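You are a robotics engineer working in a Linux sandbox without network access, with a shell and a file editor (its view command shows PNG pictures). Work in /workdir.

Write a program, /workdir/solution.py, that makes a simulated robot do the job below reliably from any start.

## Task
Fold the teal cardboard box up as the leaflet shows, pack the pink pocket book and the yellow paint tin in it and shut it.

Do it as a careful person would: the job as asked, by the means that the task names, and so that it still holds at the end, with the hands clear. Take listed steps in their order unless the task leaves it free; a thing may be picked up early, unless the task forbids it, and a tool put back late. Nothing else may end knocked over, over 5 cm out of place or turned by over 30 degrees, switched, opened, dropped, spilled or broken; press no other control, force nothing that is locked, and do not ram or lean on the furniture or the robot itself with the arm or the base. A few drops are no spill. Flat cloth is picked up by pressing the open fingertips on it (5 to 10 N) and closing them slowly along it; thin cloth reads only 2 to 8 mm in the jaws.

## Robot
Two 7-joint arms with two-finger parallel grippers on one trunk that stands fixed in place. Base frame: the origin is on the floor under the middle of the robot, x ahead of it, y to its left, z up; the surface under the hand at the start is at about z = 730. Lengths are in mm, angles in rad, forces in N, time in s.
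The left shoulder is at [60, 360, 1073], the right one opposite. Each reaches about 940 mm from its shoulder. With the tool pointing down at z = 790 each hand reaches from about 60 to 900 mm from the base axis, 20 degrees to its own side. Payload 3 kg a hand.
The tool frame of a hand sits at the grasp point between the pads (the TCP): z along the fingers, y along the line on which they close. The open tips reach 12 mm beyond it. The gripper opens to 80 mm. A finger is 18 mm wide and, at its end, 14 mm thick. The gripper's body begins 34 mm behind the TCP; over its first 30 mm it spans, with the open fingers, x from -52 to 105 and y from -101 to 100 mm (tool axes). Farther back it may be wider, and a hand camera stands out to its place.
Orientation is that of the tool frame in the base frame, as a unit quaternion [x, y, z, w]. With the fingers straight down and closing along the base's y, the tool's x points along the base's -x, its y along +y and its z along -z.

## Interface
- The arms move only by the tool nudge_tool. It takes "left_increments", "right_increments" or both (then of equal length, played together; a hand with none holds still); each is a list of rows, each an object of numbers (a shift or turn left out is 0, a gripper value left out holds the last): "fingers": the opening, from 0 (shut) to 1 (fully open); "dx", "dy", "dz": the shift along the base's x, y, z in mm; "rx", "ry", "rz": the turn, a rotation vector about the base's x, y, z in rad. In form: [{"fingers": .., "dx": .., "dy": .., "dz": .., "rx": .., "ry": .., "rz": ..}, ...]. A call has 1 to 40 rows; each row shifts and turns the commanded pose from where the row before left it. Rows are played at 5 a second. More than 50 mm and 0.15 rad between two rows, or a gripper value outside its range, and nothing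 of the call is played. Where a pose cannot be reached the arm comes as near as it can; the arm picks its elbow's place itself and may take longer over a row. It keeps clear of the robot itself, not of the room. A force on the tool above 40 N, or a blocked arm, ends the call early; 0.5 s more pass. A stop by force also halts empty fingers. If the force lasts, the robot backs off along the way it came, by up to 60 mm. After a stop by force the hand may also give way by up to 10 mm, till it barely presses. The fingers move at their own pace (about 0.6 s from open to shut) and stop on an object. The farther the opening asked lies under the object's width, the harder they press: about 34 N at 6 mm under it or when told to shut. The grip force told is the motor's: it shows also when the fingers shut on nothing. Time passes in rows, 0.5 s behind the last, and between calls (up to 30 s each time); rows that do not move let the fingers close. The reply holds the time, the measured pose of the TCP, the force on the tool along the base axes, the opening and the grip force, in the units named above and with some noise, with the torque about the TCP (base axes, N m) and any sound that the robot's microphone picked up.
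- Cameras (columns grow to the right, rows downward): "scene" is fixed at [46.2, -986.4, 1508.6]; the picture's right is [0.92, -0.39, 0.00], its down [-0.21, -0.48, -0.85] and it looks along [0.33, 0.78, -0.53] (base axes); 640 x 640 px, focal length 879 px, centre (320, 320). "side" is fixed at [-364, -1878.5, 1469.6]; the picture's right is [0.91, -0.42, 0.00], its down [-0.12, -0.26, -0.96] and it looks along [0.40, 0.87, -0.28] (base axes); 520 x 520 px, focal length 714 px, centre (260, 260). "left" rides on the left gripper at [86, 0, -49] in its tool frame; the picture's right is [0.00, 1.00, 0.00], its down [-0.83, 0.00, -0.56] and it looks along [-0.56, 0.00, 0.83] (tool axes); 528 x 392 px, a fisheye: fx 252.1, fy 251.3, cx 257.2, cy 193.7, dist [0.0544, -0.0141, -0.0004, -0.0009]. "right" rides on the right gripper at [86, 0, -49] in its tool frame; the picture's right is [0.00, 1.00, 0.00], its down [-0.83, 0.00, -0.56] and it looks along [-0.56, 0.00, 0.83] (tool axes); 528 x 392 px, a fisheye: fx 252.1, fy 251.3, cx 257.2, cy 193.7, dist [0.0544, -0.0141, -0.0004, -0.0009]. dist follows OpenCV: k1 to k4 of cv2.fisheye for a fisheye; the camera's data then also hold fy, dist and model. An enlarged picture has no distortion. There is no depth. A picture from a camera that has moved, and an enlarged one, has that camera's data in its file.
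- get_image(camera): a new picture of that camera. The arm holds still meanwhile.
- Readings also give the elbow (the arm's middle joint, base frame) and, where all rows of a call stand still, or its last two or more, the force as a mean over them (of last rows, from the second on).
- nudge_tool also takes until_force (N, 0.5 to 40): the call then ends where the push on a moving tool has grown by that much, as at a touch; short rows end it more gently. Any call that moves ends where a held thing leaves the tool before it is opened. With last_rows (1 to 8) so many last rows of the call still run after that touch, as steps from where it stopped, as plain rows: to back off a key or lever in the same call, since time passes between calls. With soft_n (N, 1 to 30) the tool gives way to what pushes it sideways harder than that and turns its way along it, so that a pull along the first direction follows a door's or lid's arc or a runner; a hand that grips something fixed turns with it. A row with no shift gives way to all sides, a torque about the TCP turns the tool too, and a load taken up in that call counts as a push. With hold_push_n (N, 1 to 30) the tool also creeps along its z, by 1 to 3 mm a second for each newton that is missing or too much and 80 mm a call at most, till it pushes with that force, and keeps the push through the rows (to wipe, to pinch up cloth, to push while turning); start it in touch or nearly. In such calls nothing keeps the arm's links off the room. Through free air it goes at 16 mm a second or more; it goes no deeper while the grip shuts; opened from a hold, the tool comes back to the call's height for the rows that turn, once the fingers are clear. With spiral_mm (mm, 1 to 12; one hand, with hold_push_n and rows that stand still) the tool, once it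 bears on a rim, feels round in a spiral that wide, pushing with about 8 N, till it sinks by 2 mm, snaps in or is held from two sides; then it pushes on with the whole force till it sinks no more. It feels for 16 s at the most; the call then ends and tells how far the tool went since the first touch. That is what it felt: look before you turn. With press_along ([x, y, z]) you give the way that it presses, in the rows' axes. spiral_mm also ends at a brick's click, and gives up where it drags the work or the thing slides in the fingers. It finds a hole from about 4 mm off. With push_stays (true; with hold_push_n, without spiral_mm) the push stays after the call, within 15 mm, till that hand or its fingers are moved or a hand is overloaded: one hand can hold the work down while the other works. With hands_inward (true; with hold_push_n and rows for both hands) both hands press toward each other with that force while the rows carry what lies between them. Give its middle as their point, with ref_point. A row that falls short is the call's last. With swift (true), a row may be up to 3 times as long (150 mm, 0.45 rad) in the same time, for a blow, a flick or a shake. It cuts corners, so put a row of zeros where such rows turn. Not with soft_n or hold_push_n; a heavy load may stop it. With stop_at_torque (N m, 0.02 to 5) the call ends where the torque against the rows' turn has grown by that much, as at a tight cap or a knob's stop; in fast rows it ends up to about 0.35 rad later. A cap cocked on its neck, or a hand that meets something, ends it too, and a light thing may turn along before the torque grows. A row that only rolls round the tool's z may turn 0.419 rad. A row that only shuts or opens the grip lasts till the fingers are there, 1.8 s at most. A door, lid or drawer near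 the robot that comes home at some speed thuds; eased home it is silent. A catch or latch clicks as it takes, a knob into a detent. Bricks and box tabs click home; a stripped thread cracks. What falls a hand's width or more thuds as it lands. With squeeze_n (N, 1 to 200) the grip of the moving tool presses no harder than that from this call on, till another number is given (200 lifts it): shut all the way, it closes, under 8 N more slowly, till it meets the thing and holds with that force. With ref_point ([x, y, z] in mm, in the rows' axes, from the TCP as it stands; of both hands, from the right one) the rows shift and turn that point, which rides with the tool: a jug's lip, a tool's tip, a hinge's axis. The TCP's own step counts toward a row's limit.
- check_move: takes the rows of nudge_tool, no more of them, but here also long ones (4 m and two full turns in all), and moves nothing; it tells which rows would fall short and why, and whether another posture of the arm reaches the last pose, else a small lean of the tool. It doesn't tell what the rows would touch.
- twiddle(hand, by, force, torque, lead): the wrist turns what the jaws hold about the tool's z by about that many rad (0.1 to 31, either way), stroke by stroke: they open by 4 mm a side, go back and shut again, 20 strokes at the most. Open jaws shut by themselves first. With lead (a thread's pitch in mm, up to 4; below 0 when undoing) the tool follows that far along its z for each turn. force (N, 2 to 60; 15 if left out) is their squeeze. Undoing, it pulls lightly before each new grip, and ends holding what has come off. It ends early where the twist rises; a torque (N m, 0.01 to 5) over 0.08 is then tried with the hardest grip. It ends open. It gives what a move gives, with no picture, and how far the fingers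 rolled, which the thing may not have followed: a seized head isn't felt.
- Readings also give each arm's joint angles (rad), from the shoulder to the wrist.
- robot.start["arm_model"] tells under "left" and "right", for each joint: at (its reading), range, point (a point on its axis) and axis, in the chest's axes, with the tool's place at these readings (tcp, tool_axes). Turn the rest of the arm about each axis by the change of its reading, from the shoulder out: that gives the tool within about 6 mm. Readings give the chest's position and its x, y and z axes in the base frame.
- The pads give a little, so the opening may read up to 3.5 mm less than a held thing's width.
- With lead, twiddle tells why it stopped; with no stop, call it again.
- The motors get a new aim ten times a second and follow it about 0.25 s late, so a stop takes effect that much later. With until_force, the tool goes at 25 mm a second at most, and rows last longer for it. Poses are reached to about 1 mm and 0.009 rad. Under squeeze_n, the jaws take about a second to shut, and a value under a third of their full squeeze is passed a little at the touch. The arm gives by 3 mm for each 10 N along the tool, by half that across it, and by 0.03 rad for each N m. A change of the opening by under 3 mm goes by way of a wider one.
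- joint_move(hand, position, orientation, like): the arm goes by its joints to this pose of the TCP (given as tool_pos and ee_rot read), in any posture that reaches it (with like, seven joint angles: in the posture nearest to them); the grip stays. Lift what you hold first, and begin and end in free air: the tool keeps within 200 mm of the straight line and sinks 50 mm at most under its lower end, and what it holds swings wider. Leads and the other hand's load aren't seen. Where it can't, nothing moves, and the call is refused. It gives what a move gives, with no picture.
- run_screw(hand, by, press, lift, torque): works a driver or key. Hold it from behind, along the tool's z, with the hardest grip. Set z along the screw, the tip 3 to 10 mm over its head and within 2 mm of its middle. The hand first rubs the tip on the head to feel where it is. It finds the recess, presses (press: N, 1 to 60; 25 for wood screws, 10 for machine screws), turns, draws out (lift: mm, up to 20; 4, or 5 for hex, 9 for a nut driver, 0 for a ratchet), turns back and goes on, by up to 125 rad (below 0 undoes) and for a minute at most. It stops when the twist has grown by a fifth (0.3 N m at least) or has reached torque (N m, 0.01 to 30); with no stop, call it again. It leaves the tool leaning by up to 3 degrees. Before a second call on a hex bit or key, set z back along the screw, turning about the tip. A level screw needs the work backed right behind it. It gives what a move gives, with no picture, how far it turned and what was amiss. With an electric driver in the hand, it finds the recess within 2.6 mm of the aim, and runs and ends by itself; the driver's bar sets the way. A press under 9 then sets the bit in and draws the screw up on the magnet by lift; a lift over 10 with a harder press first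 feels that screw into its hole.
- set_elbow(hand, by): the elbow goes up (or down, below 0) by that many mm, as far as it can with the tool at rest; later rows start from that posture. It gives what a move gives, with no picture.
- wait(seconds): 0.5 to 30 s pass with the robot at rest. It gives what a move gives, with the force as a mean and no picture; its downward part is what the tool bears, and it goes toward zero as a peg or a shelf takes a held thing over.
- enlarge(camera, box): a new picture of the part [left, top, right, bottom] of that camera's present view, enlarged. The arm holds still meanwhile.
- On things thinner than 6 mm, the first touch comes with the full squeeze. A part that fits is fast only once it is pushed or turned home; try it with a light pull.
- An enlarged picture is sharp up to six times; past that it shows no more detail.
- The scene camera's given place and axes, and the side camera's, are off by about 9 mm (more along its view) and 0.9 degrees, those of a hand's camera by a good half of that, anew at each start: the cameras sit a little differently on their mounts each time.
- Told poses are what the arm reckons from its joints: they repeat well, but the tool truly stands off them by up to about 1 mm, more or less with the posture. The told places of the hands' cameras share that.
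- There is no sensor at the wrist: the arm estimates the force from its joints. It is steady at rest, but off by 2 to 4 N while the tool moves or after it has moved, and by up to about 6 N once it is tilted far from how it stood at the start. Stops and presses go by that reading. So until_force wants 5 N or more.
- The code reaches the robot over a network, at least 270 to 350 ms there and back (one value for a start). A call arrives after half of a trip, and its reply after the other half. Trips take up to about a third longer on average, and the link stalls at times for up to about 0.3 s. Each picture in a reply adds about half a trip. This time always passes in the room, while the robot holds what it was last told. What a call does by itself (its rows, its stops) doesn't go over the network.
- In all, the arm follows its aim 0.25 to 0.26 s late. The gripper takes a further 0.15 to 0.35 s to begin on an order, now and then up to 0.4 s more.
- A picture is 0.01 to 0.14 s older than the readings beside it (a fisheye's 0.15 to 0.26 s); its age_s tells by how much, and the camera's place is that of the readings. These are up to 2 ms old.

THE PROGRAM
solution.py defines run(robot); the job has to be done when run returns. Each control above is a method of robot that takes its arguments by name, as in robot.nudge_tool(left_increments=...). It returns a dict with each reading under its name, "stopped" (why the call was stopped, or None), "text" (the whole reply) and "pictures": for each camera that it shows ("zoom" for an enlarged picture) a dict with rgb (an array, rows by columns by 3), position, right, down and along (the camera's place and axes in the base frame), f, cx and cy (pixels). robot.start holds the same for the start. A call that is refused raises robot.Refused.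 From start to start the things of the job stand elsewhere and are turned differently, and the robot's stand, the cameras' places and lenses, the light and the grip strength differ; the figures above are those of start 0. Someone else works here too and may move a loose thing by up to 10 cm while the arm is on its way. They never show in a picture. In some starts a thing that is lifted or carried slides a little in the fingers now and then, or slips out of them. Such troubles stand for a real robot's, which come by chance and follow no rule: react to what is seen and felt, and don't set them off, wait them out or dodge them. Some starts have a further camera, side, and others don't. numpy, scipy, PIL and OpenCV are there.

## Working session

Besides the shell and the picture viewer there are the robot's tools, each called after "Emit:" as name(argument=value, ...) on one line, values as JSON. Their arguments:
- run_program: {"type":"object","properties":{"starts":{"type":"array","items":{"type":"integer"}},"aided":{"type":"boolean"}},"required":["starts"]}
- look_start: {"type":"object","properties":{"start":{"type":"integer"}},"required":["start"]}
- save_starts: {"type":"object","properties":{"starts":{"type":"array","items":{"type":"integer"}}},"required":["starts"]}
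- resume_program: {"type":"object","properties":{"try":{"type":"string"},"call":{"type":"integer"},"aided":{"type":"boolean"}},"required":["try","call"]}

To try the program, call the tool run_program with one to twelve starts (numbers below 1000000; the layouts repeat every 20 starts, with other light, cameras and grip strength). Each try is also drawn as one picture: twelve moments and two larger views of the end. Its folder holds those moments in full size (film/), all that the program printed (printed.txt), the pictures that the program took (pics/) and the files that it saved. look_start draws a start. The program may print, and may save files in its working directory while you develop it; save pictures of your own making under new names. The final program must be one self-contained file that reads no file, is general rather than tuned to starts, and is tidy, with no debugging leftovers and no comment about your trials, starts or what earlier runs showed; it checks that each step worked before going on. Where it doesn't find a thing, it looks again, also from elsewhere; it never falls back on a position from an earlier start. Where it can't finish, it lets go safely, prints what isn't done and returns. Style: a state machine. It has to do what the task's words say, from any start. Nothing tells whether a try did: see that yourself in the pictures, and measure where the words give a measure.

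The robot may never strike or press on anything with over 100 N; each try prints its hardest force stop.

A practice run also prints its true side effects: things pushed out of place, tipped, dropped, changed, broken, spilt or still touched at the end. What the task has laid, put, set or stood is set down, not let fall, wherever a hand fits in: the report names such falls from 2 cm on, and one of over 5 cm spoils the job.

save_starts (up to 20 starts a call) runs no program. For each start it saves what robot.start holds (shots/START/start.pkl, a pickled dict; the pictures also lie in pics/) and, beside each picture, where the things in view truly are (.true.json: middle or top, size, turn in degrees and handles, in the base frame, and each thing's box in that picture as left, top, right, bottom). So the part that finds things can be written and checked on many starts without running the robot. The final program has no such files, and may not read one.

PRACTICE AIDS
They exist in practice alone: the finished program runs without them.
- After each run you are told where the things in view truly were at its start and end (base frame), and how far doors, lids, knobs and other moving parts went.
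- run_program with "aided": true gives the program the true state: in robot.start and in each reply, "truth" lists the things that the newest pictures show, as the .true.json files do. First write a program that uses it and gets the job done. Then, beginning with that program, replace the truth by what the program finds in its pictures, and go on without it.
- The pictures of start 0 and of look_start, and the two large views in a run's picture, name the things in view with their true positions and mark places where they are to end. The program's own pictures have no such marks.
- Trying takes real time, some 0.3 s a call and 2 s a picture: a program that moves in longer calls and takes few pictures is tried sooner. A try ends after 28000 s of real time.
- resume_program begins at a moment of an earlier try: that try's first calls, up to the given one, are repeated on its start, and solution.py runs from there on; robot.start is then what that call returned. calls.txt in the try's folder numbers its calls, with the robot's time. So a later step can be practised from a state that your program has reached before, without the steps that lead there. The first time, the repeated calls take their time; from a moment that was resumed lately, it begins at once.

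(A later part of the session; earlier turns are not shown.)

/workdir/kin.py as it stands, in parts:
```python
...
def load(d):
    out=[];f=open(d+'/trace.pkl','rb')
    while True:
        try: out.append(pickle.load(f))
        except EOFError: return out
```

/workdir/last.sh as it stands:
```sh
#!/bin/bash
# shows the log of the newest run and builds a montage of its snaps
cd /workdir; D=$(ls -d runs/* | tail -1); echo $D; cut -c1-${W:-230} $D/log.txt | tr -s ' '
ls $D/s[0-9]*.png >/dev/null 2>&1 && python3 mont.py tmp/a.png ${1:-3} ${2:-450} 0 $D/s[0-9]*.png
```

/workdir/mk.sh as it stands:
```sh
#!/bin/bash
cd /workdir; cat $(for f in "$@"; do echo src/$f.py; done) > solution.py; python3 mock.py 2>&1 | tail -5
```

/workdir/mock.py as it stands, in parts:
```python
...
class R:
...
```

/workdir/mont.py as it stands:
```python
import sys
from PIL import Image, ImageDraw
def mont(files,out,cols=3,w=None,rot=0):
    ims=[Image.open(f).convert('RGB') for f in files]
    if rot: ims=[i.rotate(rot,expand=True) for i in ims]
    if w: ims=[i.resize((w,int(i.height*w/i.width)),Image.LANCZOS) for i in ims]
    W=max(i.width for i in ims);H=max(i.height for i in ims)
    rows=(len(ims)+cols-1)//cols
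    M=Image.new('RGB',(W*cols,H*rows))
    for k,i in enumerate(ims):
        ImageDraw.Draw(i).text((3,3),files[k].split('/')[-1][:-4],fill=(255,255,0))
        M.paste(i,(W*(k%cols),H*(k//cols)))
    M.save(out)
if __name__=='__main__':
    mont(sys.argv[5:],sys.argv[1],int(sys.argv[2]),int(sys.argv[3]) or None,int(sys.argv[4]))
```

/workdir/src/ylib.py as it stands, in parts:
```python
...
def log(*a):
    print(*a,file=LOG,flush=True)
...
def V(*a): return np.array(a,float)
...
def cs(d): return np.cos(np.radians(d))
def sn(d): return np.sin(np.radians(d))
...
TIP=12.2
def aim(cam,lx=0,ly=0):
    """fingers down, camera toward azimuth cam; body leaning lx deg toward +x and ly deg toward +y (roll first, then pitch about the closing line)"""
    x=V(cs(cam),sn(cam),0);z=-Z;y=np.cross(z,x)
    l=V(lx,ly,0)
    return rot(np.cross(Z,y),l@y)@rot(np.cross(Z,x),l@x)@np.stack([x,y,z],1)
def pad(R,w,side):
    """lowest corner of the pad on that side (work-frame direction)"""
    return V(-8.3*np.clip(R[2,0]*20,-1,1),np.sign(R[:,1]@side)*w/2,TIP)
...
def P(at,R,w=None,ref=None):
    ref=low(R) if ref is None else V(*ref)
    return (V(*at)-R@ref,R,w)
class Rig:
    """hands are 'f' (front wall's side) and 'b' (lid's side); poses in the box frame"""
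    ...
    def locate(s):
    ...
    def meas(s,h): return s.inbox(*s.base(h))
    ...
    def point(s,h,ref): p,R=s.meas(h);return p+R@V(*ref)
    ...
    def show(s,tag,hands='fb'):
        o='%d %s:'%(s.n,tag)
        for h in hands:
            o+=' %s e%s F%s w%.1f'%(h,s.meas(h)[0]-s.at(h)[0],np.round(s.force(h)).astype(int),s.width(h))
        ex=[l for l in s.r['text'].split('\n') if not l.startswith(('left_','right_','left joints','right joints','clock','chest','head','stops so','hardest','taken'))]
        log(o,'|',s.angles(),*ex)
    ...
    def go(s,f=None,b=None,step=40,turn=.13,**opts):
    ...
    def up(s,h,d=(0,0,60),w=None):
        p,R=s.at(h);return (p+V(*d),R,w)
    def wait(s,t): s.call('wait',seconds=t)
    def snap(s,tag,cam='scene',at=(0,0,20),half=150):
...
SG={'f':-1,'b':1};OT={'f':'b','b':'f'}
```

Emit:
resume_program(try="033_start16", call=4, aided=true)

```text
start 16: the program ran to its end; ended at 159 s after 69 calls; force stops 1, the hardest at 40 N; side effects: bx is still touched; bx back is still touched; picture: runs/040_start16/film.png
truly, at the start (base frame, mm): teal cardboard box middle [464.0, -48.0, 731.0], turned 3.0 degrees; pink pocket book middle [451.0, 388.0, 740.0], turned 88.0 degrees; teal cardboard box inside top [464.0, -47.0, 733.0], turned 3.0 degrees; yellow paint tin middle [569.0, 335.0, 739.0], turned -33.0 degrees; teal cardboard box right front ear middle [574.0, -145.0, 731.0], turned to -0.0 degrees (shut 90.0, open 0.0); teal cardboard box front wall middle [469.0, -149.0, 731.0], turned to -0.0 degrees (shut 90.0, open 0.0); teal cardboard box wall top middle [470.0, -176.0, 731.0], turned to -0.0 degrees (shut 90.0, open 0.0); teal cardboard box inner wall middle [472.0, -203.0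, 731.0], turned to 0.0 degrees (shut 90.0, open 0.0); teal cardboard box right side middle [569.0, -43.0, 731.0], turned to -0.0 degrees (shut 90.0, open 0.0); teal cardboard box left front ear middle [364.0, -156.0, 731.0], turned to -0.0 degrees (shut 90.0, open 0.0); teal cardboard box left side middle [358.0, -54.0, 731.0], turned to -0.0 degrees (shut 90.0, open 0.0); teal cardboard box right back ear middle [564.0, 57.0, 731.0], turned to 0.0 degrees (shut 90.0, open 0.0); teal cardboard box back wall middle [459.0, 52.0, 731.0], turned to -0.0 degrees (shut 90.0, open 0.0); teal cardboard box lid flap middle [449.0, 239.0, 731.0], turned to 0.0 degrees (shut 90.0, open 0.0); box leaflet middle [810.0, -33.0, 863.0], turned -80.0 degrees; teal cardboard box lid middle [454.0, 148.0, 731.0], turned to 0.0 degrees (shut 90.0, open 0.0)
truly, at the end (base frame, mm): teal cardboard box middle [512.0, -51.0, 731.0], turned 10.0 degrees; pink pocket book middle [451.0, 388.0, 740.0], turned 88.0 degrees; teal cardboard box inside top [512.0, -50.0, 733.0], turned 10.0 degrees; yellow paint tin middle [569.0, 335.0, 739.0], turned -33.0 degrees; teal cardboard box left side middle [408.0, -69.0, 732.0], turned to 0.1 degrees (shut 90.0, open 0.0); teal cardboard box back wall middle [495.0, 48.0, 731.0], turned to 0.1 degrees (shut 90.0, open 0.0); teal cardboard box left front ear middle [425.0, -170.0, 732.0], turned to 0.1 degrees (shut 90.0, open 0.0); teal cardboard box right side middle [616.0, -33.0, 732.0], turned to 0.2 degrees (shut 90.0, open 0.0); teal cardboard box right back ear middle [599.0, 65.0, 732.0], turned to 0.2 degrees (shut 90.0, open 0.0); teal cardboard box front wall middle [529.0, -151.0, 732.0], turned to 0.0 degrees (shut 90.0, open 0.0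); teal cardboard box left back ear middle [391.0, 30.0, 732.0], turned to 0.2 degrees (shut 90.0, open 0.0); teal cardboard box lid middle [479.0, 142.0, 732.0], turned to -0.0 degrees (shut 90.0, open 0.0); teal cardboard box right front ear middle [633.0, -134.0, 732.0], turned to 0.0 degrees (shut 90.0, open 0.0); teal cardboard box right lid wing middle [572.0, 161.0, 732.0], turned to 0.1 degrees (shut 90.0, open 0.0); teal cardboard box wall top middle [534.0, -178.0, 732.0], turned to -0.0 degrees (shut 90.0, open 0.0); teal cardboard box inner wall middle [538.0, -204.0, 732.0], turned to -0.0 degrees (shut 90.0, open 0.0)
truly, parts that move: teal cardboard box right front ear turns from 90 (shut) to 0 (open) degrees: -0 at the start, -0 to -0 on the way, 0 at the end; teal cardboard box front wall turns from 90 (shut) to 0 (open) degrees: -0 at the start, -0 to -0 on the way, 0 at the end; teal cardboard box wall top turns from 90 (shut) to 0 (open) degrees: -0 at the start, -0 to -0 on the way, -0 at the end; teal cardboard box inner wall turns from 90 (shut) to 0 (open) degrees: 0 at the start, 0 to 0 on the way, -0 at the end; teal cardboard box right side turns from 90 (shut) to 0 (open) degrees: -0 at the start, -0 to 0.2 on the way, 0.2 at the end; teal cardboard box left front ear turns from 90 (shut) to 0 (open) degrees: -0 at the start, -0 to 0.1 on the way, 0.1 at the end; teal cardboard box left side turns from 90 (shut) to 0 (open) degrees: -0 at the start, -0 to 8.6 on the way, 0.1 at the end; teal cardboard box right back ear turns from 90 (shut) to 0 (open) degrees: 0 at the start, 0 to 0.2 on the way, 0.2 at the end
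```

```bash
cd /workdir; W=180 ./last.sh; python3 clear.py $(ls -d runs/* | tail -1)
```

```text
runs/040_start16
outer -6 pre 5 z -0.7 edge [46.8 0.2] [-8. -2. 5.] lift [45.6 5.9] [-5. 0. 0.] ang 7.2 slip -0.3 box [3 0 1] y5 t0 
outer -6 pre 5 z 0 edge [46.4 0.2] [-8. -1. 1.] lift [45.8 6.5] [-8. -3. -1.] ang 8.1 slip -0.5 box [1 0 1] y6 t0 
outer -6 pre 5 z 0.7 edge [46.5 0.1] [-8. 1. 1.] lift [46.2 7.4] [-7. -2. -3.] ang 8.6 slip 0.1 box [1 0 1] y6 t0 
outer -6 pre 5 z 1.4 edge [46.6 1.3] [-7. -1. -0.] lift [46.6 7.1] [-9. 0. -2.] ang 7.6 slip -0.5 box [ 1 -1 1] y6 
outer -6 pre 5 z 2.1 edge [42.4 3.1] [-1. 2. 1.] lift [42.9 9.6] [ 2. -0. -1.] ang 0.0 slip 6.5 box [0 0 1] y6 t0 
outer -2 pre 5 z -0.7 edge [47.4 -0.1] [-12. 0. 7.] lift [46.4 4.9] [-9. -2. -2.] ang 5.9 slip 0.0 box [ 0 -1 1] y7 
outer -2 pre 5 z 0 edge [47.3 -0.1] [-13. -1. 4.] lift [45.8 5.6] [-8. -2. -2.] ang 6.7 slip 0.1 box [ 1 -1 1] y7 
outer -2 pre 5 z 0.7 edge [46.9 0. ] [-11. 1. 2.] lift [46.1 6.2] [-9. -3. -1.] ang 7.2 slip 0.2 box [1 0 1] y7 t0 
outer -2 pre 5 z 1.4 edge [46.7 0.5] [-11. 1. 2.] lift [46. 6.7] [-9. -1. -1.] ang 7.3 slip 0.1 box [0 0 1] y7 t0 
outer -2 pre 5 z 2.1 edge [46.6 0.7] [-14. -1. 2.] lift [46. 6.7] [-10. -1. -1.] ang 7.4 slip -0.2 box [1 0 1] y8 t0 
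outer pitched pre 5 z -0.7 edge [47.4 0. ] [-14. -2. 9.] lift [46.8 5.1] [-11. -3. -0.] ang 5.8 slip 0.2 box [0 0 1] y8 t0 
outer pitched pre 5 z 0 edge [47.1 0.2] [-16. -3. 9.] lift [46.6 5.3] [-12. -3. -1.] ang 6.1 slip -0.1 box [0 0 1] y8 t0 
outer pitched pre 5 z 0.7 edge [47.1 0.2] [-14. -1. 5.] lift [46.5 5.9] [-11. -3. 1.] ang 7.2 slip -0.3 box [1 0 1] y8 t0 
outer pitched pre 5 z 1.4 edge [47.3 0.1] [-15. -1. 6.] lift [46. 6.1] [-13. -3. -0.] ang 7.5 slip -0.2 box [0 0 1] y8 t0 
46 STOP: f e[-6.6 -1.1 -0.1] F[-1 1 2] w6.0 b e[ 5.8 -1.6 11.5] F[1 1 2] w78.5 | box [0 0 1] y8 t0 stopped in row 12 (right hand): the force on the tool passed its limit at 40 N
narrow -6 -0.7 stop
narrow -6 pre 5 z 0 edge [46.2 0.1] [-10. -3. 5.] lift [45. 6.4] [-8. -3. -2.] ang 7.5 slip 0.0 box [2 0 1] y8 t0 
narrow -6 pre 5 z 0.7 edge [46.8 0.4] [-11. -3. 2.] lift [45.8 6.9] [-9. -3. -1.] ang 7.7 slip 0.1 box [2 0 1] y9 t0 
narrow -6 pre 5 z 1.4 edge [47.5 1.2] [-13. 1. 3.] lift [46.5 7.5] [-10. -1. -1.] ang 7.3 slip 0.2 box [ 1 -1 1] y9 
narrow 0 pre 5 z -0.7 edge [48. 0.1] [-16. 0. 8.] lift [47. 4.4] [-11. -1. -1.] ang 5.4 slip -0.2 box [1 0 1] y9 t0 
narrow 0 pre 5 z 0 edge [48.1 -0.1] [-16. 1. 6.] lift [47.2 5.5] [-9. -1. -1.] ang 6.7 slip 0.0 box [0 0 1] y9 t0 
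narrow 0 pre 5 z 0.7 edge [48. -0.1] [-12. -1. 2.] lift [47.2 6.5] [-10. 1. 0.] ang 7.6 slip 0.3 box [1 0 1] y10 t0
narrow 0 pre 5 z 1.4 edge [48. 0.5] [-11. -1. 0.] lift [47.6 6.9] [-10. -1. -0.] ang 7.4 slip 0.2 box [0 0 1] y10 t0
runs/040_start16 min 37 bulge wrist call 50 ['41 bulge wrist c46 stop']
```

```bash
cd /workdir; cat > src/s2.py <<'E'
SH=6
NOSE=V(-8.7,0,TIP)
def az(d): return np.degrees(np.arctan2(d[1],d[0]))
def down(F,z0,z1): return [40,F(z0+30),12,F(z0+7),3,F(z0+1),1.5,F(z1)]
def press(g,h,x,y,R,w=78,high=70,deep=-8):
    H=lambda z:P((x,y,z),R,w)
    return [H(high)]+down(H,3,deep)
def fold(g,h,hinge,d,L,top=145,hold=10,lean=-3,other=None,high=70,pre=5,ov=9):
    hinge=V(*hinge,0);o=OT[h]
    def F(r,z,l=lean): return P(hinge+d*r+Z*z,aim(az(d),*(l*d[:2])),SH,NOSE)
    def rz(): p=g.point(h,NOSE)-hinge;return V(p@d,p[2])
    k=0.2*(g.R@d)[0]
    g.go(**{h:[F(L+5,high)]+down(lambda z:F(L+5,z),0,-2)},**({o:other} if other else {}));g.show('down')
    z0=rz()[1]
    g.go(**{h:[F(L+5,z0+.2),2,F(L,z0+.2),1.5,F(L-pre,z0+.2-k*pre)]});g.show('edge');e,z=rz();log('z0 %.1f edge %.1f %.1f'%(z0,e,z))
    def arc(a,p,ov=0,l=lean): return F(e-L+(L-p)*cs(a)+1.5*sn(a),z0+(L-p)*sn(a)-k*p*cs(a)+1.5*(1-cs(a))-ov,l)
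    g.go(**{h:[arc(a,pre) for a in np.arange(2,43,4)]});g.show('picked')
    g.go(**{h:[arc(a,pre/2) for a in(36,28,20)]+[F(e+2,z0+12),F(e+3,z0+5)]});g.show('rest')
    g.go(**{h:[arc(16,0,ov),arc(16,pre/2,ov)]+[arc(a,np.interp(a,(30,75),(pre,0)),ov) for a in range(16,90,6)]});g.show('up')
    def over(a): return F(e-L+(L-ov)*cs(a)+1.5*sn(a),z0+1.5+(L-ov)*sn(a)-1.5*cs(a),np.interp(a,(90,130),(lean,3)))
    def angle(): r,z=rz()-(e-L,z0+1.5);return np.degrees(np.arctan2(z,r)+1.5/np.hypot(r,z))
    g.go(**{h:[over(a) for a in range(94,top[0],8)]})
    for a in top:
        g.go(**{h:over(a)});g.show('%d %.1f'%(a,angle()))
    if hold: g.wait(hold);g.show('held %.1f'%angle())
    g.go(**{h:[over(a) for a in range(top[-1]-10,65,-10)]+[F(22,high)]});g.show('end')
E
cat > src/e11.py <<'E'
def run(robot):
    g=Rig(robot)
    g.go(f=[g.up('f'),P((-55,-45,70),aim(180,-6),50)],b=[P((100,120,150),aim(90),SH),P((140,45,70),aim(0),SH)])
    for h in 'bf':
        s=SG[h];g.locate()
        fold(g,h,(81.5*s,45*s),s*X,48,top=(146,152),other=press(g,OT[h],-50*s,-45*s,aim(az(-s*X))))
        g.go(**{OT[h]:g.up(OT[h],(0,0,78))})
    g.show('done')
E
./mk.sh ylib s2 e11
```

```text
mock ok, 73 s
```

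Emit:
resume_program(try="033_start16", call=4, aided=true)

```text
start 16: the program ran to its end; ended at 85 s after 25 calls; force stops 0; side effects: bx is still touched; bx back is still touched; picture: runs/041_start16/film.png
truly, at the start (base frame, mm): teal cardboard box middle [464.0, -48.0, 731.0], turned 3.0 degrees; pink pocket book middle [451.0, 388.0, 740.0], turned 88.0 degrees; teal cardboard box inside top [464.0, -47.0, 733.0], turned 3.0 degrees; yellow paint tin middle [569.0, 335.0, 739.0], turned -33.0 degrees; teal cardboard box right front ear middle [574.0, -145.0, 731.0], turned to -0.0 degrees (shut 90.0, open 0.0); teal cardboard box front wall middle [469.0, -149.0, 731.0], turned to -0.0 degrees (shut 90.0, open 0.0); teal cardboard box wall top middle [470.0, -176.0, 731.0], turned to -0.0 degrees (shut 90.0, open 0.0); teal cardboard box inner wall middle [472.0, -203.0, 731.0], turned to 0.0 degrees (shut 90.0, open 0.0); teal cardboard box right side middle [569.0, -43.0, 731.0], turned to -0.0 degrees (shut 90.0, open 0.0); teal cardboard box left front ear middle [364.0, -156.0, 731.0], turned to -0.0 degrees (shut 90.0, open 0.0); teal cardboard box left side middle [358.0, -54.0, 731.0], turned to -0.0 degrees (shut 90.0, open 0.0); teal cardboard box right back ear middle [564.0, 57.0, 731.0], turned to 0.0 degrees (shut 90.0, open 0.0); teal cardboard box back wall middle [459.0, 52.0, 731.0], turned to -0.0 degrees (shut 90.0, open 0.0); teal cardboard box lid flap middle [449.0, 239.0, 731.0], turned to 0.0 degrees (shut 90.0, open 0.0); box leaflet middle [810.0, -33.0, 863.0], turned -80.0 degrees; teal cardboard box lid middle [454.0, 148.0, 731.0], turned to 0.0 degrees (shut 90.0, open 0.0)
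truly, at the end (base frame, mm): teal cardboard box middle [496.0, -48.0, 731.0], turned 6.0 degrees; pink pocket book middle [451.0, 388.0, 740.0], turned 88.0 degrees; teal cardboard box inside top [496.0, -46.0, 733.0], turned 6.0 degrees; yellow paint tin middle [569.0, 335.0, 739.0], turned -33.0 degrees; teal cardboard box right side middle [580.0, -39.0, 756.0], turned to 84.8 degrees (shut 90.0, open 0.0); teal cardboard box right back ear middle [572.0, 61.0, 755.0], turned to -6.7 degrees (shut 90.0, open 0.0); teal cardboard box back wall middle [485.0, 52.0, 731.0], turned to 0.1 degrees (shut 90.0, open 0.0); teal cardboard box left side middle [391.0, -60.0, 732.0], turned to 0.0 degrees (shut 90.0, open 0.0); teal cardboard box left front ear middle [403.0, -162.0, 732.0], turned to 0.0 degrees (shut 90.0, open 0.0); teal cardboard box front wall middle [508.0, -148.0, 732.0], turned to -0.0 degrees (shut 90.0, open 0.0); teal cardboard box right front ear middle [594.0, -140.0, 755.0], turned to -6.7 degrees (shut 90.0, open 0.0); teal cardboard box wall top middle [511.0, -175.0, 732.0], turned to 0.1 degrees (shut 90.0, open 0.0); teal cardboard box left back ear middle [380.0, 40.0, 732.0], turned to 0.1 degrees (shut 90.0, open 0.0); teal cardboard box lid middle [475.0, 147.0, 732.0], turned to -0.0 degrees (shut 90.0, open 0.0); teal cardboard box right lid wing middle [569.0, 161.0, 732.0], turned to 0.0 degrees (shut 90.0, open 0.0); teal cardboard box inner wall middle [514.0, -202.0, 732.0], turned to -0.0 degrees (shut 90.0, open 0.0)
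truly, parts that move: teal cardboard box right front ear turns from 90 (shut) to 0 (open) degrees: -0 at the start, -18.5 to -0 on the way, -6.7 at the end; teal cardboard box front wall turns from 90 (shut) to 0 (open) degrees: -0 at the start, -0 to -0 on the way, -0 at the end; teal cardboard box wall top turns from 90 (shut) to 0 (open) degrees: -0 at the start, -0 to 0.1 on the way, 0.1 at the end; teal cardboard box inner wall turns from 90 (shut) to 0 (open) degrees: 0 at the start, 0 to 0 on the way, -0 at the end; teal cardboard box right side turns from 90 (shut) to 0 (open) degrees: -0 at the start, -0 to 142.7 on the way, 84.8 at the end; teal cardboard box left front ear turns from 90 (shut) to 0 (open) degrees: -0 at the start, -0 to -0 on the way, 0 at the end; teal cardboard box left side turns from 90 (shut) to 0 (open) degrees: -0 at the start, -0 to 0.1 on the way, 0 at the end; teal cardboard box right back ear turns from 90 (shut) to 0 (open) degrees: 0 at the start, -18.4 to 0.1 on the way, -6.7 at the end
```

```bash
cd /workdir; W=180 ./last.sh; python3 clear.py $(ls -d runs/* | tail -1); tail -1 $(ls -d runs/* | tail -1)/calls.txt
```

```text
runs/041_start16
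2 down: f e[-1.1 -0.7 10.7] F[-9 -4 27] w78.0 b e[ 0.9 -0.7 2.6] F[0 4 5] w6.0 | box [-1 0 1] y5 t0 
3 edge: f e[-1.1 -0.5 10.6] F[-9 -3 29] w78.0 b e[4.7 0.7 1.1] F[9 2 0] w6.0 | box [-1 0 1] y6 t0 
z0 0.6 edge 47.8 0.8
4 picked: f e[-1.3 -0.3 10.7] F[-9 -3 29] w78.0 b e[ 0. -0.7 -0.1] F[1 3 0] w6.0 | box [-1 1 1] y6 t0 rs=5
5 rest: f e[-1.1 -0.2 10.6] F[-9 -3 29] w78.0 b e[ 0.5 -0.6 -0.3] F[1 1 0] w6.0 | box [-1 1 1] y6 t0 rs=5
6 up: f e[-1.3 0.4 10.8] F[-7 -3 28] w78.0 b e[ 2.3 -0.4 2.2] F[4 1 5] w6.0 | box [-2 1 1] y6 t0 rs=84
8 146 138.9: f e[-1.2 0.4 10.8] F[-7 -3 28] w78.0 b e[ 2.6 -0.9 4.1] F[5 2 6] w6.0 | box [-2 1 1] y6 t0 rbe=-5 rfe=-5 rs=137
9 152 142.3: f e[-1.2 0.4 10.8] F[-7 -3 27] w78.0 b e[ 3.2 -0.9 5.9] F[ 4 4 11] w6.0 | box [-2 1 1] y6 t0 rbe=-11 rfe=-11 rs=140
10 held 144.4: f e[-1.1 0.5 10.8] F[-7 -3 26] w78.0 b e[ 2.4 -0.8 4.7] F[4 3 9] w6.0 | box [-2 1 1] y6 t0 rbe=-18 rfe=-18 rs=143
11 end: f e[-1. 0.6 10.9] F[-6 -2 26] w78.0 b e[ 0.3 -1.2 0.8] F[2 1 0] w6.0 | box [-1 1 1] y6 t0 rbe=-7 rfe=-7 rs=85
13 down: f e[-0.3 -1. 2.2] F[ 1 -1 2] w5.5 b e[ 1.1 -1.4 11.1] F[-5 9 24] w77.3 | box [0 0 1] y6 t0 rbe=-7 rfe=-7 rs=85
14 edge: f e[-3.6 -1.5 0.4] F[-8 -1 2] w5.3 b e[ 1.8 -1.8 11. ] F[-3 6 22] w77.3 | box [ 1 -1 1] y6 t0 rbe=-7 rfe=-7 rs=85
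z0 0.2 edge 46.7 1.7
15 picked: f e[-0.2 -1. 0.8] F[-1 0 0] w5.5 b e[ 3. -2. 11.] F[-1 5 21] w77.3 | box [ 2 -1 1] y6 t0 rbe=-7 rfe=-7 rs=85
16 rest: f e[-0.9 -0.6 1.4] F[1 0 1] w5.5 b e[ 3. -2. 11.] F[-1 4 22] w77.3 | box [ 2 -1 1] y6 t0 rbe=-7 rfe=-7 rs=85
17 up: f e[-0.7 -1. 0.8] F[-2 1 2] w5.5 b e[ 3. -2.1 11. ] F[ 0 4 21] w77.3 | box [ 2 -1 1] y6 t0 rbe=-7 rfe=-7 rs=85
19 146 144.7: f e[-0.8 -0.6 0.5] F[1 0 1] w5.5 b e[ 3. -2.1 11. ] F[ 1 4 20] w77.3 | box [ 2 -1 1] y6 t0 rbe=-7 rfe=-7 rs=85
20 152 150.2: f e[-1.3 -0.9 0.7] F[1 1 0] w5.5 b e[ 3. -2.1 11. ] F[ 0 4 21] w77.3 | box [ 2 -1 1] y6 t0 rbe=-7 rfe=-7 rs=85
21 held 150.0: f e[-1. -0.8 1. ] F[0 1 0] w5.5 b e[ 3. -2.2 11. ] F[ 0 4 21] w77.3 | box [ 2 -1 1] y6 t0 rbe=-7 rfe=-7 rs=85
22 SHORT: f e[ 4.1 -1.2 -14.8] F[-2 0 2] w5.5 b e[ 3. -2.2 11. ] F[ 1 3 21] w77.3 | box [ 2 -1 1] y6 t0 rbe=-7 rfe=-7 rs=85 right hand out of reach, approached as far as the
23 SHORT: f e[ 4.4 -1.2 -14.9] F[-2 1 1] w5.5 b e[0. 0. 0.] F[ 0 4 21] w77.3 | box [ 2 -1 1] y6 t0 rbe=-7 rfe=-7 rs=85 right hand out of reach, approached as far as the arm c
24 SHORT: f e[ 4.4 -1.2 -14.8] F[-2 0 1] w5.5 b e[0. 0. 0.] F[ 0 4 21] w77.3 | box [ 2 -1 1] y6 t0 rbe=-7 rfe=-7 rs=85 right hand out of reach, approached as far as the arm c
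25 STOP: f e[ 4.4 -1.2 -14.8] F[-1 1 1] w5.5 b e[0. 0. 0.] F[ 0 4 21] w77.3 | box [ 2 -1 1] y6 t0 rbe=-7 rfe=-7 rs=85 right hand out of reach, approached as far as the arm ca
runs/041_start16 min 21 bulge body call 22 ['21 bulge body c22 guard', '22 bulge body c23 guard', '22 bulge body c24 guard', '22 bulge body c25 guard']
29 84.8 s nudge_tool
```

```bash
cd /workdir; python3 - <<'E'
from kin import *
tr=load('runs/041_start16')
for name,k,r in tr[19:22]:
    print('   ',' | '.join(l for l in r['text'].split('\n') if not l.startswith(('left','chest','head')))[:900])
print(tr[21][1]['right_increments'][-4:])
print(pickle.load(open('shots/16/start.pkl','rb'))['arm_model']['right'])
E
```

```text
    clock: 68.2 | right_tool_pos: [442.0, -98.6, 763.7] | right_ee_rot: [-0.051, 0.998, 0.001, 0.027] | right_force: [0.6, 1.3, 0.5] | right_torque: [-0.24, 0.07, 0.17] | right_width: 5.5 | right_finger_force: 0.1 | right_joint angles: [0.714, 0.435, -0.089, 2.506, 0.07, 0.155, 0.464] | right_elbow: [221.1, -230.0, 1325.0] | right joints allow a turn about the tool's z of: [1.92, -5.061]
    clock: 79.0 | right_tool_pos: [442.2, -98.4, 764.0] | right_ee_rot: [-0.051, 0.998, 0.002, 0.028] | right_force: [0.2, 0.7, 0.4] | right_mean force: [0.78, 1.06, 0.21] | right_torque: [-0.2, 0.08, 0.12] | right_width: 5.5 | right_finger_force: 0.1 | right_joint angles: [0.716, 0.433, -0.089, 2.506, 0.07, 0.155, 0.464] | right_elbow: [221.1, -230.0, 1325.0]
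    clock: 81.6 | right_tool_pos: [391.9, -104.3, 797.8] | right_ee_rot: [-0.051, 0.998, 0.001, -0.024] | right_force: [-1.7, 0.2, 1.6] | right_torque: [0.13, -0.41, 0.09] | right_width: 5.5 | right_finger_force: 0.1 | right_joint angles: [0.691, 0.258, -0.024, 2.62, 0.119, 0.304, 0.452] | right_elbow: [184.9, -259.1, 1357.0] | right hand out of reach, approached as far as the arm can: row 9 (row 9: the arm would meet the other arm; short by 17.0 mm and 0.0 rad) | right joints allow a turn about the tool's z of: [0.0, -2.094]
[{'dx': -6.4152182606254655, 'dy': -0.6915931274811697, 'dz': 0.7857267382850068, 'rx': -0.002806071546131076, 'ry': 0.026029121325893575, 'rz': 8.617003439246459e-18, 'fingers': 0.075}, {'dx': -6.670432547053792, 'dy': -0.7191065244316945, 'dz': -0.574575921707833, 'rx': -0.0005612143092262188, 'ry': 0.005205824265178731, 'rz': -4.1413747603605615e-18, 'fingers': 0.075}, {'dx': -6.527274302308911, 'dy': -0.7036733381883664, 'dz': -1.7840163855325955, 'rx': -7.66730102892147e-19, 'ry': 1.6252813160386422e-18, 'rz': -1.2004426414164699e-17, 'fingers': 0.075}, {'dx': -9.779198083141239, 'dy': -1.0542472464402408, 'dz': 31.692412435290407, 'rx': 1.0063163509625742e-19, 'ry': 1.6252813160386422e-18, 'rz': 1.8462563393376344e-18, 'fingers': 0.075}]
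{'at': [0.35325, 0.05603, 0.08831, 2.28481, -0.00681, 0.80128, 0.44628], 'range': [[-2.86234, 2.86234], [-1.72788, 1.72788], [-2.86234, 2.86234], [0.10472, 3.03687], [-2.86234, 2.86234], [-0.57596, 3.12414], [-3.64774, 2.07694]], 'point': [[60.0, -360.0, 0.0], [60.0, -360.0, 0.0], [76.6, -353.9, 315.5], [151.1, -318.7, 310.9], [451.9, -175.4, 102.9], [451.9, -175.4, 102.9], [531.2, -137.4, -4.1]], 'axis': [[0.0, 0.0, 1.0], [-0.3459, 0.9383, 0.0], [0.0526, 0.0194, 0.9984], [-0.4272, 0.9041, 0.0049], [0.6477, 0.3099, -0.696], [-0.4315, 0.9021, 0.0001], [-0.0002, 0.0, -1.0]], 'slides': [False, False, False, False, False, False, False], 'tcp': [531.2, -137.4, -104.1], 'tool_axes': [[-1.0, 0.0001, 0.0002], [0.0001, 1.0, 0.0], [-0.0002, 0.0, -1.0]]}
```

```bash
cd /workdir; cat > src/s2.py <<'E'
SH=6
def az(d): return np.degrees(np.arctan2(d[1],d[0]))
def outer(R,d,w=SH): return pad(R,27+w,d)
def down(F,z0,z1): return [40,F(z0+30),12,F(z0+7),3,F(z0+1),1.5,F(z1)]
def press(x,y,R,w=60,high=40,deep=-8):
    H=lambda z:P((x,y,z),R,w)
    return [H(high)]+down(H,3,deep)
def pick(g,h,hinge,d,L,R,ref,other=None,pre=5,top=50,w=SH,high=40,release=True):
    hinge=V(*hinge,0);o=OT[h]
    def F(r,z): return P(hinge+d*r+Z*z,R,w,ref)
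    def rz(): p=g.point(h,ref)-hinge;return V(p@d,p[2])
    k=max(0,0.3*(g.R@d)[0])
    g.go(**{h:[F(L+5,high)]+down(lambda z:F(L+5,z),0,-2)},**({o:other} if other else {}))
    z0=rz()[1];zc=z0-.2
    for attempt in range(3):
        g.go(**{h:[F(L+5,zc),2,F(L,zc),1.5,F(L-pre,zc-k*pre)]});g.show('edge');e,z=rz();log('z0 %.1f edge %.1f %.1f'%(z0,e,z))
        def arc(a,p): return F(e-L+(L-p)*cs(a)+1.5*sn(a),z0+(L-p)*sn(a)-k*p*cs(a)+1.5*(1-cs(a)))
        g.go(**{h:[arc(a,pre) for a in np.linspace(2,top,13)]});g.show('picked')
        ok=(g.meas(h)[0]-g.at(h)[0])@d>1.3
        if ok and not release: return e,z0
        g.go(**{h:[arc(top*a,pre/2) for a in(.85,.7,.55)]+[F(e+2,z0+L*.35),F(e+5,z0+L*.35 if ok else 3)]});g.show('rest')
        if ok: return e,z0
        zc-=.7
def pick_pair(g,hx,L,yc,dy=26,**kw):
    for h in 'fb':
        s=SG[h];g.locate();R=aim(90*s,-5*s,12*s)
        pick(g,h,(hx*s,yc+dy*s),s*X,L,R,outer(R,-s*X),press(-30*s,yc-dy*s,aim(-90*s,0,-12*s)),**kw)
        g.go(**{OT[h]:[4,g.up(OT[h],(0,0,12)),40,g.up(OT[h],(0,0,48))],h:g.up(h,(0,0,25))})
def squeeze(g,hx=81.5,L=48,yc=0,tops=(140,145,150),hold=10,dy=26,ov=9):
    def at(h,a,out=0,up=0):
        s=SG[h];R=aim(90*s,0,12*s)
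        if a<87: p=(hx+L*cs(a)+1.5*sn(a),1.5+L*sn(a)-1.5*cs(a)-ov)
        else: p=(hx+(L-ov)*cs(a)+1.5*sn(a),1.5+(L-ov)*sn(a)-1.5*cs(a))
        return P((s*(p[0]+out),yc+dy*s,max(2.5,p[1])+up),R,SH,outer(R,-s*X))
    g.go(**{h:[at(h,0,5,40),12,at(h,18,6),3,at(h,18,-2)]+[at(h,a,-3) for a in range(20,50,5)] for h in 'fb'});g.show('45')
    g.go(**{h:[at(h,a,-2) for a in range(50,91,8)] for h in 'fb'});g.show('90')
    g.go(**{h:[at(h,a) for a in range(98,tops[0],8)] for h in 'fb'})
    for a in tops:
        g.go(**{h:at(h,a) for h in 'fb'});g.show(str(a))
    if hold: g.wait(hold);g.show('held')
    g.go(**{h:[at(h,a) for a in range(tops[-1]-10,49,-10)]+[at(h,50,0,40)] for h in 'fb'});g.show('end')
E
cat > src/e11.py <<'E'
def run(robot):
    g=Rig(robot)
    g.go(f=P((-100,-60,50),aim(-90,0,-12),SH),b=P((20,90,50),aim(90,0,12),60))
    pick_pair(g,81.5,48,0)
    g.locate();squeeze(g,tops=(140,147,153))
E
./mk.sh ylib s2 e11
cat > l.sh <<'E'
#!/bin/bash
cd /workdir; W=${W:-190} ./last.sh $@; D=$(ls -d runs/* | tail -1); python3 clear.py $D; tail -1 $D/calls.txt
E
chmod +x l.sh
```

```text
mock ok, 88 s
```

Emit:
resume_program(try="033_start16", call=4, aided=true)

```text
start 16: the program ran to its end; ended at 66 s after 19 calls; force stops 0; side effects: none; picture: runs/042_start16/film.png
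truly, at the start (base frame, mm): teal cardboard box middle [464.0, -48.0, 731.0], turned 3.0 degrees; pink pocket book middle [451.0, 388.0, 740.0], turned 88.0 degrees; teal cardboard box inside top [464.0, -47.0, 733.0], turned 3.0 degrees; yellow paint tin middle [569.0, 335.0, 739.0], turned -33.0 degrees; teal cardboard box right front ear middle [574.0, -145.0, 731.0], turned to -0.0 degrees (shut 90.0, open 0.0); teal cardboard box front wall middle [469.0, -149.0, 731.0], turned to -0.0 degrees (shut 90.0, open 0.0); teal cardboard box wall top middle [470.0, -176.0, 731.0], turned to -0.0 degrees (shut 90.0, open 0.0); teal cardboard box inner wall middle [472.0, -203.0, 731.0], turned to 0.0 degrees (shut 90.0, open 0.0); teal cardboard box right side middle [569.0, -43.0, 731.0], turned to -0.0 degrees (shut 90.0, open 0.0); teal cardboard box left front ear middle [364.0, -156.0, 731.0], turned to -0.0 degrees (shut 90.0, open 0.0); teal cardboard box left side middle [358.0, -54.0, 731.0], turned to -0.0 degrees (shut 90.0, open 0.0); teal cardboard box right back ear middle [564.0, 57.0, 731.0], turned to 0.0 degrees (shut 90.0, open 0.0); teal cardboard box back wall middle [459.0, 52.0, 731.0], turned to -0.0 degrees (shut 90.0, open 0.0); teal cardboard box lid flap middle [449.0, 239.0, 731.0], turned to 0.0 degrees (shut 90.0, open 0.0); box leaflet middle [810.0, -33.0, 863.0], turned -80.0 degrees; teal cardboard box lid middle [454.0, 148.0, 731.0], turned to 0.0 degrees (shut 90.0, open 0.0)
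truly, at the end (base frame, mm): teal cardboard box middle [560.0, -40.0, 731.0], turned 9.0 degrees; pink pocket book middle [451.0, 388.0, 740.0], turned 88.0 degrees; teal cardboard box inside top [559.0, -39.0, 733.0], turned 9.0 degrees; yellow paint tin middle [569.0, 335.0, 739.0], turned -33.0 degrees; teal cardboard box right side middle [640.0, -27.0, 756.0], turned to 89.0 degrees (shut 90.0, open 0.0); teal cardboard box right back ear middle [632.0, 72.0, 755.0], turned to -15.6 degrees (shut 90.0, open 0.0); teal cardboard box left side middle [476.0, -54.0, 755.0], turned to 81.6 degrees (shut 90.0, open 0.0); teal cardboard box right front ear middle [664.0, -126.0, 755.0], turned to -15.2 degrees (shut 90.0, open 0.0); teal cardboard box back wall middle [544.0, 59.0, 732.0], turned to 0.0 degrees (shut 90.0, open 0.0); teal cardboard box left front ear middle [492.0, -155.0, 755.0], turned to -1.0 degrees (shut 90.0, open 0.0); teal cardboard box front wall middle [576.0, -140.0, 732.0], turned to 0.1 degrees (shut 90.0, open 0.0); teal cardboard box left back ear middle [459.0, 45.0, 755.0], turned to -0.9 degrees (shut 90.0, open 0.0); teal cardboard box wall top middle [580.0, -167.0, 732.0], turned to 0.0 degrees (shut 90.0, open 0.0); box leaflet middle [813.0, -33.0, 863.0], turned -80.0 degrees; teal cardboard box inner wall middle [584.0, -193.0, 732.0], turned to 0.0 degrees (shut 90.0, open 0.0); teal cardboard box right lid wing middle [622.0, 172.0, 732.0], turned to 0.3 degrees (shut 90.0, open 0.0)
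truly, parts that move: teal cardboard box right front ear turns from 90 (shut) to 0 (open) degrees: -0 at the start, -32.4 to -0 on the way, -15.2 at the end; teal cardboard box front wall turns from 90 (shut) to 0 (open) degrees: -0 at the start, -0 to 0.1 on the way, 0.1 at the end; teal cardboard box wall top turns from 90 (shut) to 0 (open) degrees: -0 at the start, -0 to -0 on the way, 0 at the end; teal cardboard box inner wall turns from 90 (shut) to 0 (open) degrees: 0 at the start, 0 to 0 on the way, 0 at the end; teal cardboard box right side turns from 90 (shut) to 0 (open) degrees: -0 at the start, -0 to 149.4 on the way, 89 at the end; teal cardboard box left front ear turns from 90 (shut) to 0 (open) degrees: -0 at the start, -4.2 to -0 on the way, -1 at the end; teal cardboard box left side turns from 90 (shut) to 0 (open) degrees: -0 at the start, -0 to 137.6 on the way, 81.6 at the end; teal cardboard box right back ear turns from 90 (shut) to 0 (open) degrees: 0 at the start, -32.9 to 0.1 on the way, -15.6 at the end
```

```bash
cd /workdir; ./l.sh
```

```text
runs/042_start16
3 edge: f e[-3.7 -0.1 0.4] F[-8 -1 3] w4.3 b e[ 1.7 -0.7 11. ] F[-4 6 22] w59.5 | box [1 0 1] y5 t0 
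z0 0.1 edge 46.8 0.3
4 picked: f e[-3.6 -0.4 0.4] F[-8 -1 3] w4.3 b e[ 3. -0.8 11. ] F[ 1 5 20] w59.5 | box [ 2 -1 1] y5 t0 ls=45
5 rest: f e[-0.1 -0.1 0.5] F[0 1 2] w6.0 b e[ 3. -0.8 11. ] F[ 0 5 21] w59.5 | box [ 2 -1 1] y5 t0 ls=20
8 edge: f e[ 0.7 0.3 10.6] F[-6 -3 28] w59.5 b e[4.9 0.7 1.9] F[11 2 0] w4.3 | box [1 0 1] y5 t0 ls=20
z0 0.5 edge 48.0 0.7
9 picked: f e[ 0.5 0.5 10.6] F[-5 -3 26] w59.8 b e[3.9 1.3 2.5] F[9 2 0] w5.0 | box [0 0 1] y6 t0 ls=20 rs=47
10 rest: f e[ 0.5 0.5 10.6] F[-5 -2 26] w59.8 b e[-0.8 -0.1 -0.5] F[ 1 1 -1] w6.7 | box [0 0 1] y6 t0 ls=20 rs=21
12 45: f e[-2.7 0. 0.3] F[-6 -1 0] w5.5 b e[2.9 1.5 0.8] F[5 2 0] w5.8 | box [1 1 3] y6 t1 ls=43 rs=47
13 90: f e[-1.6 -0.1 0.2] F[-6 -1 1] w5.8 b e[2.3 1.4 0.8] F[ 6 1 -1] w6.0 | box [22 1 10] y6 t1 bw=-1 ls=63 rs=125
15 140: f e[ 0.2 -0.2 1.9] F[-3 -1 6] w6.2 b e[2.9 0.9 4.5] F[5 5 8] w6.0 | box [11 3 1] y8 t0 ls=124 rbe=-7 rfe=-7 rs=140
16 147: f e[ 0.7 -0.1 2.8] F[-1 -1 6] w6.5 b e[4.6 0.8 6.2] F[ 7 4 12] w5.5 | box [11 3 1] y8 t0 ls=132 rbe=-11 rfe=-11 rs=142
17 153: f e[0.8 0. 4.2] F[-1 1 7] w6.2 b e[5.2 0.9 7.4] F[ 8 5 13] w5.5 | box [11 3 1] y8 t0 lbe=-1 lfe=-1 ls=136 rbe=-17 rfe=-17 rs=145
18 held: f e[0.9 0. 3.5] F[-1 -2 7] w6.5 b e[3.2 0.5 5.1] F[4 3 8] w6.0 | box [11 3 1] y8 t0 lbe=-4 lfe=-4 ls=138 rbe=-33 rfe=-32 rs=149
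19 end: f e[-0.4 0. 0.8] F[ 0 -1 2] w6.7 b e[-0.2 0.1 0.5] F[0 0 1] w6.7 | box [65 2 1] y9 t0 lbe=-1 lfe=-1 ls=82 rbe=-16 rfe=-15 rs=89
runs/042_start16 min 15 body body call 10 []
23 65.4 s nudge_tool
```

```bash
cd /workdir; python3 - <<'E'
s=open('src/s2.py').read()
s=s[:s.index('def pick_pair')]+'''
def over(g,h,hinge,d,L,R,ref,top,hold,ov=9,a0=18,pre=4):
    hinge=V(*hinge)
    def F(r,z): return P(hinge+d*r+Z*z,R,SH,ref)
    def at(a,p=0):
        if a<87: return F((L-p)*cs(a)+1.5*sn(a),max(2.5,1.5+(L-p)*sn(a)-1.5*cs(a)-ov))
        return F((L-ov)*cs(a)+1.5*sn(a),1.5+(L-ov)*sn(a)-1.5*cs(a))
    g.go(**{h:[at(a0,-6),3,at(a0),40]+[at(a,np.interp(a,(30,75),(pre,0))) for a in np.arange(a0,top,7)]+[at(top)]});g.show('over')
    if hold: g.wait(hold);g.show('held')
    g.go(**{h:[at(a) for a in range(top-10,59,-10)]+[F(L*.5+2,L+14)]});g.show('end')
def fold(g,h,sx,hx,y,L,top,hold,other=None):
    s=SG[h];R=aim(90*s,-5*sx,12*s)
    e,z0=pick(g,h,(hx*sx,y),sx*X,L,R,outer(R,-sx*X),other)
    R=aim(90*s,0,12*s)
    over(g,h,((hx+e+1-L)*sx,y,z0),sx*X,L,R,outer(R,-sx*X),top,hold)
def grip_wall(g,h,sx,y=38,z=16):
    s=SG[h];R=aim(90*s,3*sx,12*s);H=lambda z,w:P((sx*(81.5+z*.05),y*s,z),R,w)
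    return [H(62,26),15,H(z,26),H(z,0),H(z,0),H(z,0),H(z,0)]
def let_go(g,h,w=26):
    p,R=g.at(h);return [(p,R,w)]*4+[15,(p+(0,0,max(0,75-p[2])),R,w),40]
def ear(g,h,sx,top=158,hold=2):
    sy=SG[h];R=aim(90*sy,0,8*sy)
    def at(a,z=30,gap=0):
        u=V(-sx*sn(a),sy*cs(a),0);n=V(sx*cs(a),sy*sn(a),0)
        return P(V(sx*83,sy*73,z)+40*u+n*(gap+1.5+17*abs(cs(a))+9*abs(sn(a))),R,SH,(0,0,TIP))
    g.go(**{h:[at(-15,62,8),12,at(-15,30,8),40]+[at(a) for a in np.linspace(-10,90,9)]});g.show('ear90')
    g.go(**{h:[at(a) for a in np.linspace(100,top,7)]+[at(top)]*int(hold*5)});g.show('ear')
    g.go(**{h:[at(a) for a in np.linspace(top-15,70,6)]+[at(70,62)]});g.show('rest')
'''
open('src/s2.py','w').write(s)
E
cat > src/e11.py <<'E'
def run(robot):
    g=Rig(robot)
    g.go(f=P((-100,-60,50),aim(-90,0,-12),SH),b=P((60,90,50),aim(90,0,12),78))
    fold(g,'f',-1,81.5,-28,48,150,10,press(72,28,aim(90,0,12),78))
    g.locate();g.go(f=grip_wall(g,'f',-1));g.show('grip')
    g.go(b=[4,g.up('b',(0,0,12)),40,g.up('b',(0,0,48))]);g.go(f=g.up('f',(0,0,-5)),step=2);g.show('alone')
    fold(g,'b',1,81.5,28,48,152,10)
    g.locate();ear(g,'b',-1)
    for h,sx in(('f',1),('b',1),('f',-1)):
        g.locate();g.go(**{OT[h]:grip_wall(g,OT[h],sx)});g.show('grip');g.go(**{h:let_go(g,h)});g.show('let go')
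        ear(g,h,sx)
    g.snap('end')
E
./mk.sh ylib s2 e11
```

```text
    ~~~~^^^^^^^^^^^^^^^^^^^^^^^^^^^^^^^^^^^^^^^^^^^^^^^^^^^^^^^^^^
  File "/workdir/solution.py", line 173, in fold
    e,z0=pick(g,h,(hx*sx,y),sx*X,L,R,outer(R,-sx*X),other)
    ^^^^
TypeError: cannot unpack non-iterable NoneType object
```

Emit:
resume_program(try="033_start16", call=4, aided=true)

```text
start 16: the program ran to its end; ended at 112 s after 27 calls; force stops 1, the hardest at 47 N; side effects: bx right side is still touched; picture: runs/043_start16/film.png
truly, at the start (base frame, mm): teal cardboard box middle [464.0, -48.0, 731.0], turned 3.0 degrees; pink pocket book middle [451.0, 388.0, 740.0], turned 88.0 degrees; teal cardboard box inside top [464.0, -47.0, 733.0], turned 3.0 degrees; yellow paint tin middle [569.0, 335.0, 739.0], turned -33.0 degrees; teal cardboard box right front ear middle [574.0, -145.0, 731.0], turned to -0.0 degrees (shut 90.0, open 0.0); teal cardboard box front wall middle [469.0, -149.0, 731.0], turned to -0.0 degrees (shut 90.0, open 0.0); teal cardboard box wall top middle [470.0, -176.0, 731.0], turned to -0.0 degrees (shut 90.0, open 0.0); teal cardboard box inner wall middle [472.0, -203.0, 731.0], turned to 0.0 degrees (shut 90.0, open 0.0); teal cardboard box right side middle [569.0, -43.0, 731.0], turned to -0.0 degrees (shut 90.0, open 0.0); teal cardboard box left front ear middle [364.0, -156.0, 731.0], turned to -0.0 degrees (shut 90.0, open 0.0); teal cardboard box left side middle [358.0, -54.0, 731.0], turned to -0.0 degrees (shut 90.0, open 0.0); teal cardboard box right back ear middle [564.0, 57.0, 731.0], turned to 0.0 degrees (shut 90.0, open 0.0); teal cardboard box back wall middle [459.0, 52.0, 731.0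], turned to -0.0 degrees (shut 90.0, open 0.0); teal cardboard box lid flap middle [449.0, 239.0, 731.0], turned to 0.0 degrees (shut 90.0, open 0.0); box leaflet middle [810.0, -33.0, 863.0], turned -80.0 degrees; teal cardboard box lid middle [454.0, 148.0, 731.0], turned to 0.0 degrees (shut 90.0, open 0.0)
truly, at the end (base frame, mm): teal cardboard box middle [499.0, -49.0, 732.0], turned 5.0 degrees; pink pocket book middle [451.0, 388.0, 740.0], turned 88.0 degrees; teal cardboard box inside top [499.0, -48.0, 733.0], turned 5.0 degrees; yellow paint tin middle [569.0, 335.0, 739.0], turned -33.0 degrees; teal cardboard box right side middle [604.0, -40.0, 731.0], turned to 0.0 degrees (shut 90.0, open 0.0); teal cardboard box right back ear middle [595.0, 60.0, 732.0], turned to 0.2 degrees (shut 90.0, open 0.0); teal cardboard box right front ear middle [614.0, -142.0, 732.0], turned to 0.0 degrees (shut 90.0, open 0.0); teal cardboard box back wall middle [490.0, 51.0, 731.0], turned to 0.0 degrees (shut 90.0, open 0.0); teal cardboard box front wall middle [508.0, -150.0, 732.0], turned to 0.5 degrees (shut 90.0, open 0.0); teal cardboard box left back ear middle [436.0, 19.0, 758.0], turned to 88.9 degrees (shut 90.0, open 0.0); teal cardboard box wall top middle [511.0, -177.0, 732.0], turned to -0.0 degrees (shut 90.0, open 0.0); teal cardboard box inner wall middle [513.0, -204.0, 732.0], turned to -0.0 degrees (shut 90.0, open 0.0); teal cardboard box right lid wing middle [576.0, 158.0, 732.0], turned to 0.0 degrees (shut 90.0, open 0.0); teal cardboard box left side middle [416.0, -57.0, 756.0], turned to 84.1 degrees (shut 90.0, open 0.0); teal cardboard box lid middle [481.0, 146.0, 732.0], turned to 0.0 degrees (shut 90.0, open 0.0); teal cardboard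 box left front ear middle [425.0, -159.0, 755.0], turned to -0.8 degrees (shut 90.0, open 0.0)
truly, parts that move: teal cardboard box right front ear turns from 90 (shut) to 0 (open) degrees: -0 at the start, -0 to -0 on the way, 0 at the end; teal cardboard box front wall turns from 90 (shut) to 0 (open) degrees: -0 at the start, -0 to 1.8 on the way, 0.5 at the end; teal cardboard box wall top turns from 90 (shut) to 0 (open) degrees: -0 at the start, -0 to -0 on the way, -0 at the end; teal cardboard box inner wall turns from 90 (shut) to 0 (open) degrees: 0 at the start, 0 to 0 on the way, -0 at the end; teal cardboard box right side turns from 90 (shut) to 0 (open) degrees: -0 at the start, -0 to 3.2 on the way, 0 at the end; teal cardboard box left front ear turns from 90 (shut) to 0 (open) degrees: -0 at the start, -14.2 to -0 on the way, -0.8 at the end; teal cardboard box left side turns from 90 (shut) to 0 (open) degrees: -0 at the start, -0 to 141.3 on the way, 84.1 at the end; teal cardboard box right back ear turns from 90 (shut) to 0 (open) degrees: 0 at the start, 0 to 0.2 on the way, 0.2 at the end
```

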